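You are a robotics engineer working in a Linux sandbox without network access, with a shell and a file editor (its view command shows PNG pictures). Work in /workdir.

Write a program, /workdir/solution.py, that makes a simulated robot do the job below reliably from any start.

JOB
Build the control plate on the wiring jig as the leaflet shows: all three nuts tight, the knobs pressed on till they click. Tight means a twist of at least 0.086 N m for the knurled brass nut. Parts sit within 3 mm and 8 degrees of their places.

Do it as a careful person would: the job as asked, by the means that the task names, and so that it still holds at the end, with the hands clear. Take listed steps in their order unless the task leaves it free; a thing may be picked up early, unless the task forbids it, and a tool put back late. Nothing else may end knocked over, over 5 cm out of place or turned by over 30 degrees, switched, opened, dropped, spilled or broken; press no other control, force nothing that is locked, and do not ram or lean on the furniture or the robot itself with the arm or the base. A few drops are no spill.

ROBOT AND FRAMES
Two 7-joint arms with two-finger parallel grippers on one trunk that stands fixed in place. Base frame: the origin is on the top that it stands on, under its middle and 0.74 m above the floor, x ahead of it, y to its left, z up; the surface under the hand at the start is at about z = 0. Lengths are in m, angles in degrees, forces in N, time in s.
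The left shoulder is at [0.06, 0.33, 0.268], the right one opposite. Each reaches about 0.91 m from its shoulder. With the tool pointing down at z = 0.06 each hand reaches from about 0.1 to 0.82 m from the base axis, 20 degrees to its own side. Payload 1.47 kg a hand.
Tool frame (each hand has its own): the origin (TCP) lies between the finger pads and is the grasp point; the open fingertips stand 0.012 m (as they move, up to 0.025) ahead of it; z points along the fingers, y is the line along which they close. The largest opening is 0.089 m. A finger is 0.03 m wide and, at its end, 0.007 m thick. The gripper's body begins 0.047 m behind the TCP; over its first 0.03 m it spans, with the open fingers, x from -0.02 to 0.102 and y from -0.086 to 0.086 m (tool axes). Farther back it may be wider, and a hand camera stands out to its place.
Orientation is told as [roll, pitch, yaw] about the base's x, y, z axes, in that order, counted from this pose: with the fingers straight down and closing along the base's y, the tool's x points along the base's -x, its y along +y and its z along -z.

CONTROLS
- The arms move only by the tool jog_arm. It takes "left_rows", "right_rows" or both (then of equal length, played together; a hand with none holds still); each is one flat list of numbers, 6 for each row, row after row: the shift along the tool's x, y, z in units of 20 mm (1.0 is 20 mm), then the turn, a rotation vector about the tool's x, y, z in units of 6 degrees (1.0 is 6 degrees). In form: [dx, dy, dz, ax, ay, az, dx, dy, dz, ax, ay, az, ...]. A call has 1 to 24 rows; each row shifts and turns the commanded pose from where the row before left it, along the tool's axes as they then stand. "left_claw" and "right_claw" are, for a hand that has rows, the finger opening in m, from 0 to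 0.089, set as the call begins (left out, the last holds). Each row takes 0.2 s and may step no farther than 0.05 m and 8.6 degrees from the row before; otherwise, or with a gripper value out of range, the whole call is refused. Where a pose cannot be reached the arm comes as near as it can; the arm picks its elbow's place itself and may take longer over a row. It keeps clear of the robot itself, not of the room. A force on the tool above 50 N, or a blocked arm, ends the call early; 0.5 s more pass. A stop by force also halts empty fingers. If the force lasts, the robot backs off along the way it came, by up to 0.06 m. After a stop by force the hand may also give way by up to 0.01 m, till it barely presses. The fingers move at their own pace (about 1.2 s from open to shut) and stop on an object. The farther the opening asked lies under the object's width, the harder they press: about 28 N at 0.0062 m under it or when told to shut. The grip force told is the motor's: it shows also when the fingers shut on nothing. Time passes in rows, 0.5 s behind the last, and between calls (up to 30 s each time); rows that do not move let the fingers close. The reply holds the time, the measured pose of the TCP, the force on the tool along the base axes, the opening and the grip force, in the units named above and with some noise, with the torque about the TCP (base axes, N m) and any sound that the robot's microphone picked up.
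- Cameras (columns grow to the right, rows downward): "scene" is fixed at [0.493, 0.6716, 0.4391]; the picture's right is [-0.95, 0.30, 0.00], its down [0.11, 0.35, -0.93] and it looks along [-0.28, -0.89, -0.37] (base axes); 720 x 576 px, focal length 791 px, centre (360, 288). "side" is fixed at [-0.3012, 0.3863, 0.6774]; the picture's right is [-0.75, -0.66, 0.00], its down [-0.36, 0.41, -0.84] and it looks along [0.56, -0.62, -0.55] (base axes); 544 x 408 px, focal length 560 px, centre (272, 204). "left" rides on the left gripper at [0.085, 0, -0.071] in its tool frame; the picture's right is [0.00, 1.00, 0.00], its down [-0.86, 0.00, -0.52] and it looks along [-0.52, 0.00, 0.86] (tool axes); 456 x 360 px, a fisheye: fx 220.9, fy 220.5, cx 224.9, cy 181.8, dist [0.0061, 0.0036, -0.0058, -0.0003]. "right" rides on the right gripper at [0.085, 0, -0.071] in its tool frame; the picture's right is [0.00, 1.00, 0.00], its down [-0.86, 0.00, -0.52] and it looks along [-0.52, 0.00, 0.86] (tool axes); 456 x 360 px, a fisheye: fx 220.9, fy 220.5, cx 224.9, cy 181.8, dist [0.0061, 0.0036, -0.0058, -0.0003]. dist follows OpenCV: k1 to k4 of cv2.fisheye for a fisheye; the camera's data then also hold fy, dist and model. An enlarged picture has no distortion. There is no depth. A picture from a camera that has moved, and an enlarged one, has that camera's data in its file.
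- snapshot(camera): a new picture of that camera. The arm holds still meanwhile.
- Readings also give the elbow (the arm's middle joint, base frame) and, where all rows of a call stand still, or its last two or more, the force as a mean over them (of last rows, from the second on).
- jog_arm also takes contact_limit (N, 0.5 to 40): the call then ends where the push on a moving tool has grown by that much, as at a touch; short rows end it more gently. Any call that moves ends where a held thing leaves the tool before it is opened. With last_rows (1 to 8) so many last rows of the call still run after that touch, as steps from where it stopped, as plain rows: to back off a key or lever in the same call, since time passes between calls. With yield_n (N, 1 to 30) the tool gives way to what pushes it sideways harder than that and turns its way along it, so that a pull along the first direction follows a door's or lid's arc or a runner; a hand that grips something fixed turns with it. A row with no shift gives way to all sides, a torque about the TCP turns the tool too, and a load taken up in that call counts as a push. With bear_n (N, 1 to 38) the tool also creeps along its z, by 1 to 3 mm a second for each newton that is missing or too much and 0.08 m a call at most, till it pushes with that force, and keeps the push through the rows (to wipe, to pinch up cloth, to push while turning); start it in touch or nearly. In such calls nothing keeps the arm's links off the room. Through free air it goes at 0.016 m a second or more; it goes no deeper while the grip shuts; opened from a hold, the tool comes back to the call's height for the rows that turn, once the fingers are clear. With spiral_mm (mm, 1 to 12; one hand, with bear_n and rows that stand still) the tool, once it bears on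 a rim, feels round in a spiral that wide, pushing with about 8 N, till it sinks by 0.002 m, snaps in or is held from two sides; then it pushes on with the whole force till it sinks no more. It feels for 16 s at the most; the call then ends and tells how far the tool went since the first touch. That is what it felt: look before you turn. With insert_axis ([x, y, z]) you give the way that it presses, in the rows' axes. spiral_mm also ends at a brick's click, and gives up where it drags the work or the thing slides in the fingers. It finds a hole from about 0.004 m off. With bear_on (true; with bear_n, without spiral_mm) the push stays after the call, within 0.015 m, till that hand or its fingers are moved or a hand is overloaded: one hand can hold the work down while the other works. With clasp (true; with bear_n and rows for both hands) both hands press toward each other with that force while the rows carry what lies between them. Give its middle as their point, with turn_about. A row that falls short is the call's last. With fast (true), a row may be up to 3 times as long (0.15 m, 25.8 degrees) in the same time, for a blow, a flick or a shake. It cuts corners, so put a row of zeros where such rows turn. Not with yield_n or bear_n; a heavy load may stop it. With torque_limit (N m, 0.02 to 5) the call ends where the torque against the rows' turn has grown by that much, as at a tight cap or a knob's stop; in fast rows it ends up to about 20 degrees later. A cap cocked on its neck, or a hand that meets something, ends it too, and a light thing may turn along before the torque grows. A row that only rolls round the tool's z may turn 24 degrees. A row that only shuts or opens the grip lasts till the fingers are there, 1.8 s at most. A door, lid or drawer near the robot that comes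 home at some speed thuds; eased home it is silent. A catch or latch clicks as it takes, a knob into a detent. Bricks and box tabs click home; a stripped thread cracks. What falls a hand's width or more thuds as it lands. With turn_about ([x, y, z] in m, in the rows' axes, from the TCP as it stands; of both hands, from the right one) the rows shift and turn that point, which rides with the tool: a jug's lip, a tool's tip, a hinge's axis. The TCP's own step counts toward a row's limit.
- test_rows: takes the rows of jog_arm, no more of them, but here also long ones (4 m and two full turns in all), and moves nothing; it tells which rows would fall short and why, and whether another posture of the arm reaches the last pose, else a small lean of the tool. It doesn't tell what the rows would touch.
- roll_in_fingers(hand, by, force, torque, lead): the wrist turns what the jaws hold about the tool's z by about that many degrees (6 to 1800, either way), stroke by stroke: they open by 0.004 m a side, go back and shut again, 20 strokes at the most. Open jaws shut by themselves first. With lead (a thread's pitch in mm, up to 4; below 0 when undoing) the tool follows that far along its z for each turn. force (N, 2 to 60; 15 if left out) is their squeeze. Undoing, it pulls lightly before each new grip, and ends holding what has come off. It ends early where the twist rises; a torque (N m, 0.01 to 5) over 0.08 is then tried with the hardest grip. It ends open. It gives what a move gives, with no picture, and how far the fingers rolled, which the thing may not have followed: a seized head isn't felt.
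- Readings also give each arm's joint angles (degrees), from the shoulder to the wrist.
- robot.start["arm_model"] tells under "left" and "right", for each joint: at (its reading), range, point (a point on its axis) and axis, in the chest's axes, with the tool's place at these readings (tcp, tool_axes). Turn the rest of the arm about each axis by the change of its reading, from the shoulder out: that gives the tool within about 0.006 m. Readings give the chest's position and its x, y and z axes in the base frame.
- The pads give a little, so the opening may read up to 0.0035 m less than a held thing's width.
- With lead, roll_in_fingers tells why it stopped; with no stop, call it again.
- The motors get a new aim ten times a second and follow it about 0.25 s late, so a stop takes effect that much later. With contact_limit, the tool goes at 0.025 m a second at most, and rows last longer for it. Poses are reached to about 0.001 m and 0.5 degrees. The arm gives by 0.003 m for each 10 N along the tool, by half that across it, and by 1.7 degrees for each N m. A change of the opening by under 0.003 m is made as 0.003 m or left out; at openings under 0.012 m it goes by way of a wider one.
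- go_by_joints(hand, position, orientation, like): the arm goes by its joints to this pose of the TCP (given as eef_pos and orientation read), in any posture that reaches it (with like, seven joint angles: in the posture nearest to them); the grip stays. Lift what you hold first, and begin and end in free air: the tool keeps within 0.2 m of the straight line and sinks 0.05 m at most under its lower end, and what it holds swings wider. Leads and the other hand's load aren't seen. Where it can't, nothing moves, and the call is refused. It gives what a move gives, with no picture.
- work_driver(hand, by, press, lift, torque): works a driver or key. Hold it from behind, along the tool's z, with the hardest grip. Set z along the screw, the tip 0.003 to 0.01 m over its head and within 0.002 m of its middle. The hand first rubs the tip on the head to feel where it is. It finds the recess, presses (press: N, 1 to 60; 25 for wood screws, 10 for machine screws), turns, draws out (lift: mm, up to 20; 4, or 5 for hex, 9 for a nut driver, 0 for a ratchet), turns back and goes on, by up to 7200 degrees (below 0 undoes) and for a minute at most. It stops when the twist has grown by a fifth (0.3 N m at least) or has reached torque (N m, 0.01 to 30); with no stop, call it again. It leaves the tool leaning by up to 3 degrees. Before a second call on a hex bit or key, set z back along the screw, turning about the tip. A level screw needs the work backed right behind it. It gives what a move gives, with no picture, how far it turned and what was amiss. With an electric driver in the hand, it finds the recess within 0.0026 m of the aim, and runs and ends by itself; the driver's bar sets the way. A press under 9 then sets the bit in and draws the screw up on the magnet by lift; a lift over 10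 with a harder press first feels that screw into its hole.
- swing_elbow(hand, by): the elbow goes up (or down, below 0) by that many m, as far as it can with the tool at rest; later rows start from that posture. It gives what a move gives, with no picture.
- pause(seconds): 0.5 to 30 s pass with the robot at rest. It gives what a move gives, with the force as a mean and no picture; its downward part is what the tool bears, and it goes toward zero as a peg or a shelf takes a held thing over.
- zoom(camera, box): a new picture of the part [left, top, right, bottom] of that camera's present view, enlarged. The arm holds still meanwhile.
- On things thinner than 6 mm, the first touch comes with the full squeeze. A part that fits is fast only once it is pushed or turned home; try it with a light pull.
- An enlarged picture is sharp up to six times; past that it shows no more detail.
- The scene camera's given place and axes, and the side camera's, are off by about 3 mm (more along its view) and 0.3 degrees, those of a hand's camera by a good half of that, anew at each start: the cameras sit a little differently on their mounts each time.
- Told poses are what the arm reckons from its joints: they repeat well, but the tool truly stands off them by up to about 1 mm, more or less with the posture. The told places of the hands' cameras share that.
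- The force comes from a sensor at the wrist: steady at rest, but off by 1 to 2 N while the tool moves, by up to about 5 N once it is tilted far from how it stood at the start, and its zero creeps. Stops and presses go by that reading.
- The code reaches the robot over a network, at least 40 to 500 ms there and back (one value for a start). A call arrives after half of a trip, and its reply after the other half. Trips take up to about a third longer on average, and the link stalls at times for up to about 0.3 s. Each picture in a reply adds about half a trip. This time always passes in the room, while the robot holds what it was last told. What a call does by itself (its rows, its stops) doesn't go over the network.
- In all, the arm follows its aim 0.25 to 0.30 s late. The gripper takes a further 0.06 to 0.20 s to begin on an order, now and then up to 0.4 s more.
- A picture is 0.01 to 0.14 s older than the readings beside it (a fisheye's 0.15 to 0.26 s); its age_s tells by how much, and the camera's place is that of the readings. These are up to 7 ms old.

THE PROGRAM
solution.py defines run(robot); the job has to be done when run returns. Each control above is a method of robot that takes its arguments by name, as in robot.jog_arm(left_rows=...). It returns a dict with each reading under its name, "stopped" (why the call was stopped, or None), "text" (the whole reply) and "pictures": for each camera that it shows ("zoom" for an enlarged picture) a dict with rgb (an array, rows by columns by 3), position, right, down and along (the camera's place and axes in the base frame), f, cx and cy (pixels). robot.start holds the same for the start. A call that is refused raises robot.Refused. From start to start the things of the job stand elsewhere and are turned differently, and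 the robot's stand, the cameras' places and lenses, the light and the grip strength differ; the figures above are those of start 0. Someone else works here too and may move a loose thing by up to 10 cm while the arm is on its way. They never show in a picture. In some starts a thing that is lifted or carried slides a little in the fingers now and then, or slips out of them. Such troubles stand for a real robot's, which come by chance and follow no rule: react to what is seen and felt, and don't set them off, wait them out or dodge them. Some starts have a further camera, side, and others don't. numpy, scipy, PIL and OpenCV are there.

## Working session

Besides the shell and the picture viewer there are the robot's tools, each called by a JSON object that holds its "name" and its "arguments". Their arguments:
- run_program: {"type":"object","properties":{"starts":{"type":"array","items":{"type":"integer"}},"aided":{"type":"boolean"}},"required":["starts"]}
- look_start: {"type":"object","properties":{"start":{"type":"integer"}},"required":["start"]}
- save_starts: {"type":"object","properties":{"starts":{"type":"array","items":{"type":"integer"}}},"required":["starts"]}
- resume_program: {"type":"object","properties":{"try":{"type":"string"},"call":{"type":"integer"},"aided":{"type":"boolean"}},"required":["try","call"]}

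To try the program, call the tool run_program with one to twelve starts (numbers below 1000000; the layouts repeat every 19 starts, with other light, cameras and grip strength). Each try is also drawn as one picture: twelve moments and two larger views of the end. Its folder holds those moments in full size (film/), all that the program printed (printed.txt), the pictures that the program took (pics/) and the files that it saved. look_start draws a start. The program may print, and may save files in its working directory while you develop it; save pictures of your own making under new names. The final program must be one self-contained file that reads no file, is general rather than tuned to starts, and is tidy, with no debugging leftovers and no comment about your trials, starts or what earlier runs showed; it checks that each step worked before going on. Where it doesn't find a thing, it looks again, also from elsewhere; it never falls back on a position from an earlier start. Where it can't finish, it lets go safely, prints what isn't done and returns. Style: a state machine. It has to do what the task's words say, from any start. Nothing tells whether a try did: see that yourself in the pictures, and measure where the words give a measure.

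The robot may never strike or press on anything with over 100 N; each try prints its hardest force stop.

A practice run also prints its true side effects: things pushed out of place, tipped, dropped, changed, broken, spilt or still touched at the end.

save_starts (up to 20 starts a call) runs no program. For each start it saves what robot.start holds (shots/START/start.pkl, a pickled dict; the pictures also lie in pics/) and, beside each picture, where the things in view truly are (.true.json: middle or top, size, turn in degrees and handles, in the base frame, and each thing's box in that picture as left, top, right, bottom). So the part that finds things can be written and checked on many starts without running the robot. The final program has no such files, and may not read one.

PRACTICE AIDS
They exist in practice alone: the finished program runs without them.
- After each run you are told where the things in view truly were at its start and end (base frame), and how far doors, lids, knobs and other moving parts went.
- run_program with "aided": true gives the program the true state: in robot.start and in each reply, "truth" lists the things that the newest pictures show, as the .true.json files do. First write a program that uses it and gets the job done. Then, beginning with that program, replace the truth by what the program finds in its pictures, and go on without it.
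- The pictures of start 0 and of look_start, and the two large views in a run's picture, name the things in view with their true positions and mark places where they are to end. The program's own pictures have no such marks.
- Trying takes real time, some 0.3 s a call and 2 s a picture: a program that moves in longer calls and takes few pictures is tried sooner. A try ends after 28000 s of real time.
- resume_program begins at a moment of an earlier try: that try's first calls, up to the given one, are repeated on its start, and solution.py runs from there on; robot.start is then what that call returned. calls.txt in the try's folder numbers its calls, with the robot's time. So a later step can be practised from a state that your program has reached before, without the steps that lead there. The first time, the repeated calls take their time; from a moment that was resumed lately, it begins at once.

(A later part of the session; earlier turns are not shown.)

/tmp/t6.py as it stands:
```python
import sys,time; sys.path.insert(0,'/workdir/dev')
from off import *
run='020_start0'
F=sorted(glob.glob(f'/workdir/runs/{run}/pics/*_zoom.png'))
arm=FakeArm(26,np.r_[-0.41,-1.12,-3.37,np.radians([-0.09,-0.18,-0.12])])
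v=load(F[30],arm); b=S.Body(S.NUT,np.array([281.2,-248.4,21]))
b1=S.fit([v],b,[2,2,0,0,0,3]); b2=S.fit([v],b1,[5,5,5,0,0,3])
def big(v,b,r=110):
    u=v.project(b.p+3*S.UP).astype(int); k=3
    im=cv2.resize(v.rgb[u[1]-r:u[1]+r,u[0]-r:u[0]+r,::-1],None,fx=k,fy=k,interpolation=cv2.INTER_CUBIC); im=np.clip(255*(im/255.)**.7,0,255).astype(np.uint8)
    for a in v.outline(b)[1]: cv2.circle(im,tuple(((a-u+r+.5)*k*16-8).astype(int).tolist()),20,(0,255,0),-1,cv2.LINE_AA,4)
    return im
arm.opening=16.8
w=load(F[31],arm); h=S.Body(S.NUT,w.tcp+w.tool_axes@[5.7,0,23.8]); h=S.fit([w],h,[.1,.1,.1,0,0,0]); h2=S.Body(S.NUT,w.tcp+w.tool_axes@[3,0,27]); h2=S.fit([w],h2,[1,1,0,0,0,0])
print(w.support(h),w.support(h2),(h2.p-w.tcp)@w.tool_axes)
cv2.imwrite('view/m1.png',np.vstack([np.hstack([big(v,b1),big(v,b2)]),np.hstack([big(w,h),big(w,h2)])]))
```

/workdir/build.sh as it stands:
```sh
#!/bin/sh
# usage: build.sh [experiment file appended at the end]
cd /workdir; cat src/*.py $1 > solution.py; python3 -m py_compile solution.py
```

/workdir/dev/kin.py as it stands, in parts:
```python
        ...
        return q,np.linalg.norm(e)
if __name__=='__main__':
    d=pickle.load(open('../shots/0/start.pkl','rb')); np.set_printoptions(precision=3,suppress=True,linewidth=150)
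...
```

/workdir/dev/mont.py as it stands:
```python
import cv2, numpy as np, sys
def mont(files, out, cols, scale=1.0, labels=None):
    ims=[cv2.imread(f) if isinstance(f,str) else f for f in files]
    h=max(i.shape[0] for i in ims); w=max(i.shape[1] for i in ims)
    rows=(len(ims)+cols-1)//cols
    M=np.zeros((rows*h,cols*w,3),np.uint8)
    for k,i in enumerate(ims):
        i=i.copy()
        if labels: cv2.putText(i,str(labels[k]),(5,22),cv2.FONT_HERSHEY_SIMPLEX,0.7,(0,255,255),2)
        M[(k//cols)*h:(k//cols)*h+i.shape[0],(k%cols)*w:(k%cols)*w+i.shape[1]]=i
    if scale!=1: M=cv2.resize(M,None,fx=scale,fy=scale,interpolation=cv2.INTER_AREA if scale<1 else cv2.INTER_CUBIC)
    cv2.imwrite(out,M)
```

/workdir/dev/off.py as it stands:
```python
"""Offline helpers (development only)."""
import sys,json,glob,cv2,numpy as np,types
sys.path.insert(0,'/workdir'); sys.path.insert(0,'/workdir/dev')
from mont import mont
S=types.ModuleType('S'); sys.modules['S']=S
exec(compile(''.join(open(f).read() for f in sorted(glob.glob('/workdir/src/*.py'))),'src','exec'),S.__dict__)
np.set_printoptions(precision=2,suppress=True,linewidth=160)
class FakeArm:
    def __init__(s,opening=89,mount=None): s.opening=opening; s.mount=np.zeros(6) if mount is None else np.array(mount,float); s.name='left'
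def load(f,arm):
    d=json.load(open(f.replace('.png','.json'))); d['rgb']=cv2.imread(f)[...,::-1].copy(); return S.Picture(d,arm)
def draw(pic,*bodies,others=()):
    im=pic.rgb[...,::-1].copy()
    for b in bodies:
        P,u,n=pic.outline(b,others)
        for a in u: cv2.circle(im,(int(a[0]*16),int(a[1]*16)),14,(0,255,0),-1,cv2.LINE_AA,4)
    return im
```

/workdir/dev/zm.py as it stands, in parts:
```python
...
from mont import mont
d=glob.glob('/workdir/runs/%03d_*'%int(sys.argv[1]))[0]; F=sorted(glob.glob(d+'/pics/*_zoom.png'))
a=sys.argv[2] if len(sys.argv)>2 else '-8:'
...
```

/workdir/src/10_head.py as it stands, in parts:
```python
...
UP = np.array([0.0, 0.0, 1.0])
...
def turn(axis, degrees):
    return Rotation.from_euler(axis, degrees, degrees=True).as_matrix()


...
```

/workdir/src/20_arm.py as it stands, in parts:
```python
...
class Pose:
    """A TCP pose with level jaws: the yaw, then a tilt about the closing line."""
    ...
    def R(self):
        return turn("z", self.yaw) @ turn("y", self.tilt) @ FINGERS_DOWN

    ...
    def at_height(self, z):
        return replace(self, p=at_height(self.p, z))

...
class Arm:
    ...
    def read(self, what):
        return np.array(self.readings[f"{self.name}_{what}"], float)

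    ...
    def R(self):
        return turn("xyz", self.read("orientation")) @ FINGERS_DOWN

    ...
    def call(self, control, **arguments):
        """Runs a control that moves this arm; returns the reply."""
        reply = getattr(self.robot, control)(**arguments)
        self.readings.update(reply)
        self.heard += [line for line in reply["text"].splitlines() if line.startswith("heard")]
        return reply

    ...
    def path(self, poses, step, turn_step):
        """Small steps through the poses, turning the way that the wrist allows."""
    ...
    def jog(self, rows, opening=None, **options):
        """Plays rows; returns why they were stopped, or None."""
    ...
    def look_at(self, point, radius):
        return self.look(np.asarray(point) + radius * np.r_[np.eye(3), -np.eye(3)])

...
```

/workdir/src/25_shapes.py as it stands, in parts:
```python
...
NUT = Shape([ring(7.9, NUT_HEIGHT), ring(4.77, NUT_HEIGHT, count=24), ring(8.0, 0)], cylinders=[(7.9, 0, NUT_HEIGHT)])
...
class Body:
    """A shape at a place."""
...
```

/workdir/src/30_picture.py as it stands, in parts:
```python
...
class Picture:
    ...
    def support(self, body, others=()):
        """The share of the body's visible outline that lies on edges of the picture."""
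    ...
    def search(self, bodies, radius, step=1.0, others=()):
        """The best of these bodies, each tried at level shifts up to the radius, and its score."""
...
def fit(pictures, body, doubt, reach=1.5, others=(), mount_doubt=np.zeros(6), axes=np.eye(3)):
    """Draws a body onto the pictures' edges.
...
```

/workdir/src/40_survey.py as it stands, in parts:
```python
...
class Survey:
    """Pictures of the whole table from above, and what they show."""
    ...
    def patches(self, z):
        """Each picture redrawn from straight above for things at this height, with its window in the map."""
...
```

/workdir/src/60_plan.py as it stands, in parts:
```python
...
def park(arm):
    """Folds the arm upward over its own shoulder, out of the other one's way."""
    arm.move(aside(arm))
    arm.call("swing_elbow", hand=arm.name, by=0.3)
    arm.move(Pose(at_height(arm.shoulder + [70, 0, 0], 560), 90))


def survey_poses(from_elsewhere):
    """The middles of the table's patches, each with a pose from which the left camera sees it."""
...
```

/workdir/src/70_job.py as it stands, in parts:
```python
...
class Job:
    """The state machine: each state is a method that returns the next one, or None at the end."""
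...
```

View /workdir/view/m1.png

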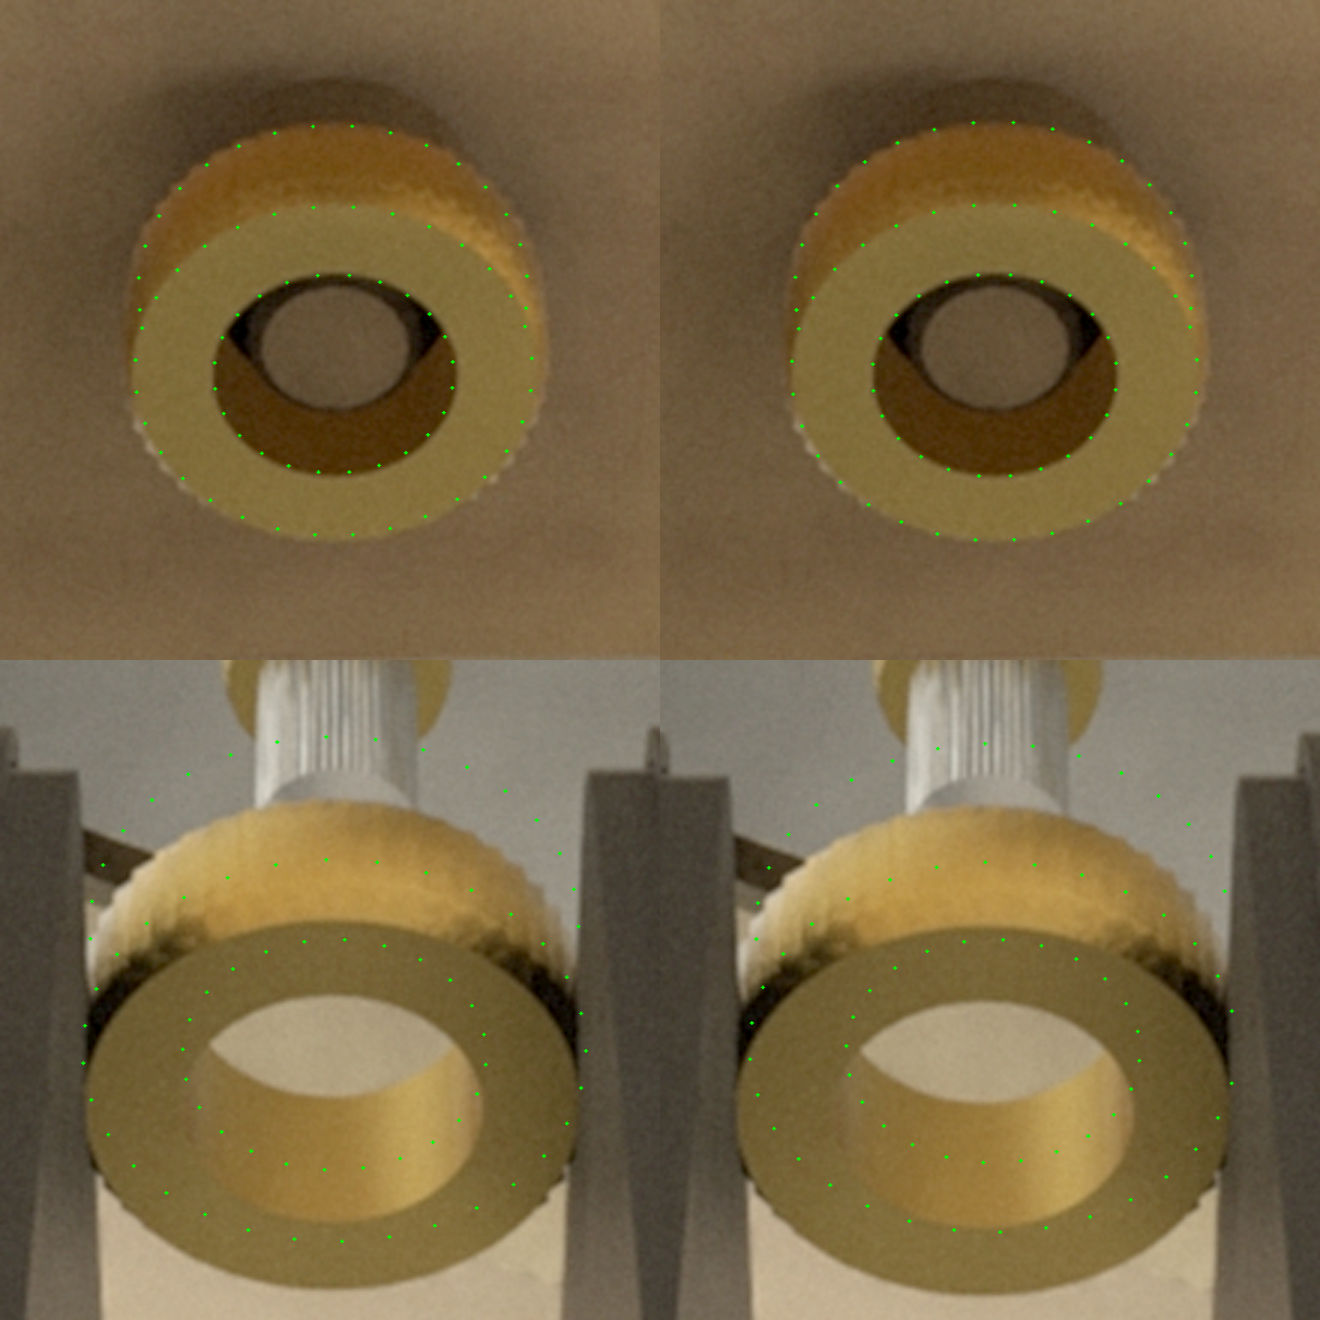

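```bash
cd /workdir; cat >> /tmp/t6.py <<'EOF'
print(w.tcp, v.tcp); print(json.load(open(F[31].replace('.png','.json'))))
for i in (19,22,25): arm.opening=9; print(load(F[i],arm).tcp)
import pickle
for s in range(6):
    d=pickle.load(open(f'/workdir/shots/{s}/start.pkl','rb')); c=d['pictures']['left']; R=S.turn('xyz',d['left_orientation'])@S.FINGERS_DOWN
    print(s,(1000*(np.array(c['position'])-d['left_eef_pos'])@R),(np.array(c['along'])@R).round(4).tolist(),c['f'])
EOF
python3 /tmp/t6.py; grep -n "jog_arm\|test_rows" runs/020_start0/calls.txt | awk '$2>266 && $2<275'
```

```text
0.3081620379803317 0.31698526902104296 [ 3.15  0.27 27.  ]
[306.69 -68.41  83.35] [ 281.23 -248.6    81.59]
{'position': [0.3828, -0.031, 0.1546], 'right': [0.4434, -0.8963, -0.003], 'down': [-0.7672, -0.3813, 0.5158], 'along': [-0.4635, -0.2264, -0.8567], 'f': 1277.2, 'cx': 215.8, 'cy': 82.6, 'age_s': 0.175}
[306.22 -69.18  86.84]
[307.2  -23.29  87.2 ]
[ 306.7  -114.43   86.91]
0 [ 84.2   0.4 -69.8] [-0.5183, -0.0001, 0.8553] 220.9
1 [ 85.4    0.85 -69.7 ] [-0.5181, -0.002, 0.8553] 220.9
2 [ 85.5   -0.35 -70.  ] [-0.5149, -0.0002, 0.8572] 220.9
3 [ 84.9  -1.  -69.9] [-0.5184, 0.0001, 0.8552] 220.9
4 [ 85.1   -1.25 -69.8 ] [-0.5176, 0.0002, 0.8556] 220.9
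5 [ 85.8   0.  -69.9] [-0.518, 0.0016, 0.8554] 220.9
179:179 266.9 s jog_arm
180:180 268.1 s jog_arm
181:181 268.5 s test_rows
182:182 272.6 s jog_arm
183:183 274.1 s jog_arm
184:184 274.2 s test_rows
```

```bash
cd /workdir; cat > exp/e4.py <<'EOF'

def run(robot):
    np.set_printoptions(precision=2,suppress=True,linewidth=200)
    J=Job(robot); L=J.left; park(J.right); L.mount=np.r_[-0.41,-1.12,-3.37,np.radians([-0.09,-0.18,-0.12])]
    def go(*poses,step=40,opening=None):
        rows=L.rows(poses,step,7.5)+[np.zeros(6)]; t=L.readings['clock']; stop=L.jog(rows,opening)
        print('go',len(rows),stop,'dt',round(L.readings['clock']-t,1),'err',L.p-poses[-1].p,np.degrees(Rotation.from_matrix(L.R.T@poses[-1].R).magnitude()).round(2),L.read('joint angles'),[l for l in L.readings['text'].split('\n') if not l.startswith(('left','right','chest','clock'))])
    def see(c):
        v=L.look_at(c+3*UP,26); b,_=v.search([Body(NUT,c)],6,.5); b1=fit([v],b,[2,2,0,0,0,0]); b2=fit([v],b1,[5,5,5,0,0,0]); print('   see',v.told_eye,b1.p,b2.p,round(v.support(b1),2),round(v.support(b2),2))
    go(Pose(np.array([305,-70,108.]),0),opening=26)
    for c,yaw in (((280.8,-249.5,21),0),((229.9,-250.2,21),0),((280.8,-249.5,21),90),((280.8,-249.5,21),180),((180,-250.2,21),0)):
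        c=np.array(c); go(Pose(at_height(c,108),yaw),Pose(at_height(c,82.6),yaw)); see(c); see(c); r=L.call('pause',seconds=1); print('   pause',L.p-at_height(c,82.6)); see(c)
        go(Pose(at_height(c,108),yaw),Pose(np.array([305,-70,108.]),0))
    go(Pose(np.array([460,182,108.]),150)); go(Pose(np.array([229.9,-250.2,108.]),90),Pose(np.array([229.9,-250.2,82.6]),90)); L.call('pause',seconds=1); print(L.p)
    print(sorted(robot.zoom(camera='left',box=[0,0,100,100]).keys()))
EOF
./build.sh exp/e4.py
```

```text
(no output)
```

{"name": "run_program", "arguments": {"starts": [0]}}

```text
start 0: the program ran to its end; ended at 64 s after 40 calls; force stops 0; side effects: none; picture: runs/021_start0/film.png
truly, at the start (base frame, m): control pot middle [0.162, -0.144, 0.017], turned 150.0 degrees; control pot middle [0.438, 0.035, 0.017], turned 178.0 degrees; control pot middle [0.362, 0.151, 0.017], turned 81.0 degrees; control plate middle [0.387, -0.115, 0.015], turned -85.0 degrees; knurled brass nut middle [0.18, -0.25, 0.024], turned 91.0 degrees; black dome knob middle [0.416, -0.124, 0.009], turned -134.0 degrees; knurled brass nut middle [0.229, -0.249, 0.024], turned 91.0 degrees; black dome knob middle [0.46, -0.348, 0.009], turned -23.0 degrees; knurled brass nut middle [0.279, -0.249, 0.024], turned 91.0 degrees; black dome knob middle [0.18, -0.089, 0.009], turned 29.0 degrees; control plate leaflet middle [0.603, -0.174, 0.133], turned -88.0 degrees; plate rest middle [0.387, -0.115, 0.007], turned -85.0 degrees; knob board middle [0.23, -0.277, 0.013], turned -89.0 degrees; pole piece middle [0.394, 0.296, 0.021], turned -90.0 degrees; pole piece middle [0.362, 0.296, 0.021], turned -90.0 degrees; pole piece middle [0.33, 0.296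, 0.021], turned -90.0 degrees
truly, at the end (base frame, m): control pot middle [0.162, -0.144, 0.017], turned 150.0 degrees; control pot middle [0.438, 0.035, 0.017], turned 178.0 degrees; control pot middle [0.362, 0.151, 0.017], turned 81.0 degrees; control plate middle [0.387, -0.115, 0.015], turned -85.0 degrees; knurled brass nut middle [0.18, -0.25, 0.024], turned 91.0 degrees; black dome knob middle [0.416, -0.124, 0.009], turned -134.0 degrees; knurled brass nut middle [0.229, -0.249, 0.024], turned 91.0 degrees; black dome knob middle [0.46, -0.348, 0.009], turned -23.0 degrees; knurled brass nut middle [0.279, -0.249, 0.024], turned 91.0 degrees; black dome knob middle [0.18, -0.089, 0.009], turned 29.0 degrees; knob board middle [0.23, -0.277, 0.013], turned -89.0 degrees; plate rest middle [0.387, -0.115, 0.007], turned -85.0 degrees; control plate leaflet middle [0.603, -0.174, 0.133], turned -88.0 degrees
80.45 -248.17   21.  ] [ 279.03 -248.17   23.19] 0.87 0.92
   pause [ 0.5  0.2 -0.2]
   see [ 197.  -249.1  152.2] [ 280.49 -248.16   21.  ] [ 279.14 -248.2    23.1 ] 0.87 0.9
go 7 None dt 2.4 err [-0.2  0.6 -0.2] 0.14 [  40.8    9.9   18.   126.9   -4.6   43.8 -118. ] []
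go 7 None dt 2.0 err [ 0.5  0.2 -0.3] 0.17 [ 59.   36.3  18.1  92.7 -13.5  53.2 -98. ] []
   see [ 145.8 -249.9  152.1] [ 230.71 -249.18   21.  ] [ 229.25 -249.21   23.2 ] 0.84 0.89
   see [ 145.8 -249.8  152.2] [ 230.51 -248.99   21.  ] [ 229.1  -248.99   23.12] 0.82 0.9
   pause [ 0.7  0.2 -0.2]
   see [ 145.8 -249.8  152.2] [ 230.42 -249.04   21.  ] [ 229.   -249.04   23.13] 0.84 0.89
go 7 None dt 2.3 err [ 0.4  0.2 -0.5] 0.14 [  39.5   10.1   19.4  126.7   -5.    43.8 -117.7] []
go 14 None dt 3.5 err [ 0.4  0.  -0.5] 0.14 [ 64.7  38.    5.7  88.1  -4.3  54.  -18.4] []
   see [ 281.8 -334.2  152.5] [ 280.7  -248.06   21.  ] [ 280.78 -249.85   23.7 ] 0.86 0.93
   see [ 281.7 -334.1  152.5] [ 280.27 -248.16   21.  ] [ 280.35 -249.7    23.37] 0.87 0.94
   pause [ 0.5  0.2 -0.1]
   see [ 281.7 -334.1  152.6] [ 280.34 -248.21   21.  ] [ 280.4  -249.68   23.25] 0.88 0.93
go 14 None dt 3.8 err [-0.3  0.8 -0.2] 0.24 [  40.5    9.8   18.3  127.1   -4.4   43.4 -118.2] []
go 26 None dt 6.5 err [0.2 0.5 0. ] 0.14 [73.7 38.  -5.8 88.   4.4 54.3 66.6] []
   see [ 366.7 -248.8  152.5] [ 280.24 -248.5    21.  ] [ 281.07 -248.49   22.23] 0.94 0.95
   see [ 366.7 -248.8  152.7] [ 280.13 -248.41   21.  ] [ 281.3  -248.38   22.72] 0.93 0.96
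   pause [0.3 0.4 0.4]
   see [ 366.8 -248.8  152.8] [ 280.33 -248.3    21.  ] [ 281.07 -248.29   22.09] 0.94 0.96
go 26 None dt 6.8 err [0.1 0.4 0.1] 0.35 [  38.6    9.9   20.3  126.9   -5.    43.6 -117.7] []
go 8 None dt 2.3 err [-0.2  0.  -0.2] 0.14 [ 60.8  34.5  21.   96.4 -15.   51.8 -92.2] []
   see [  95.7 -249.8  152.5] [ 181.27 -250.13   21.  ] [ 179.76 -250.11   23.27] 0.85 0.92
   see [  95.7 -249.7  152.5] [ 180.52 -250.01   21.  ] [ 179.34 -250.     22.78] 0.86 0.9
   pause [-0.1  0.1  0.1]
   see [  95.7 -249.7  152.6] [ 180.53 -250.05   21.  ] [ 179.33 -250.05   22.8 ] 0.86 0.9
go 8 None dt 2.5 err [ 0.5  0.6 -0.2] 0.14 [  37.7   10.1   21.1  126.9   -5.1   43.7 -117.7] []
go 21 None dt 4.9 err [-0.7  0.2  0.5] 0.25 [ 19.9   2.2   0.3 135.9   0.   42.   -9.6] []
go 15 None dt 3.7 err [-0.5  0.9 -0.1] 0.24 [ 58.   36.3  19.2  93.  -13.9  53.   -7.7] []
[ 229.6 -249.2   82.6]
['1.21 times; it has an f, cx and cy of its own', 'pictures', 'stopped', 'text']
```

```bash
cd /workdir; cat > dev/sv.py <<'EOF'
"""sv.py RUN:first_zoom_index ... : survey mosaics"""
import sys; sys.path.insert(0,'/workdir/dev')
from off import *
def survey(run,i,mount=None):
    F=sorted(glob.glob(glob.glob(f'/workdir/runs/{run}')[0]+'/pics/*_zoom.png'),key=lambda f:int(f.split('/')[-1].split('_')[0])); arm=FakeArm(0,mount)
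    M=[m for m,_ in S.survey_poses(False)]
    return S.Survey(list(zip(M,[load(f,arm) for f in F[i:i+len(M)]])))
def mosaic(sv):
    whole=np.zeros(S.MAP_SIZE+(3,),np.float32)
    for p,w,logs,shown in sv.patches(0): whole[w][shown]=np.exp(logs[shown])-10
    return np.clip(255*(np.clip(whole[...,::-1],0,255)/255)**.75,0,255).astype(np.uint8)[::-1,::-1].copy()
if __name__=='__main__':
    ims=[mosaic(survey(a.split(':')[0],int(a.split(':')[1]))) for a in sys.argv[1:]]
    if len(ims)%2 and len(ims)>1: ims.append(ims[0]*0)
    im=np.vstack([np.hstack(ims[i:i+2]) for i in range(0,len(ims),2)]); k=.75 if len(ims)>1 else 1
    cv2.imwrite('view/m1.png',cv2.resize(im,None,fx=k,fy=k,interpolation=cv2.INTER_AREA))
EOF
python3 dev/sv.py 020_start5:0 020_start5:22 020_start0:0 020_start0:36
```

```text
(no output)
```

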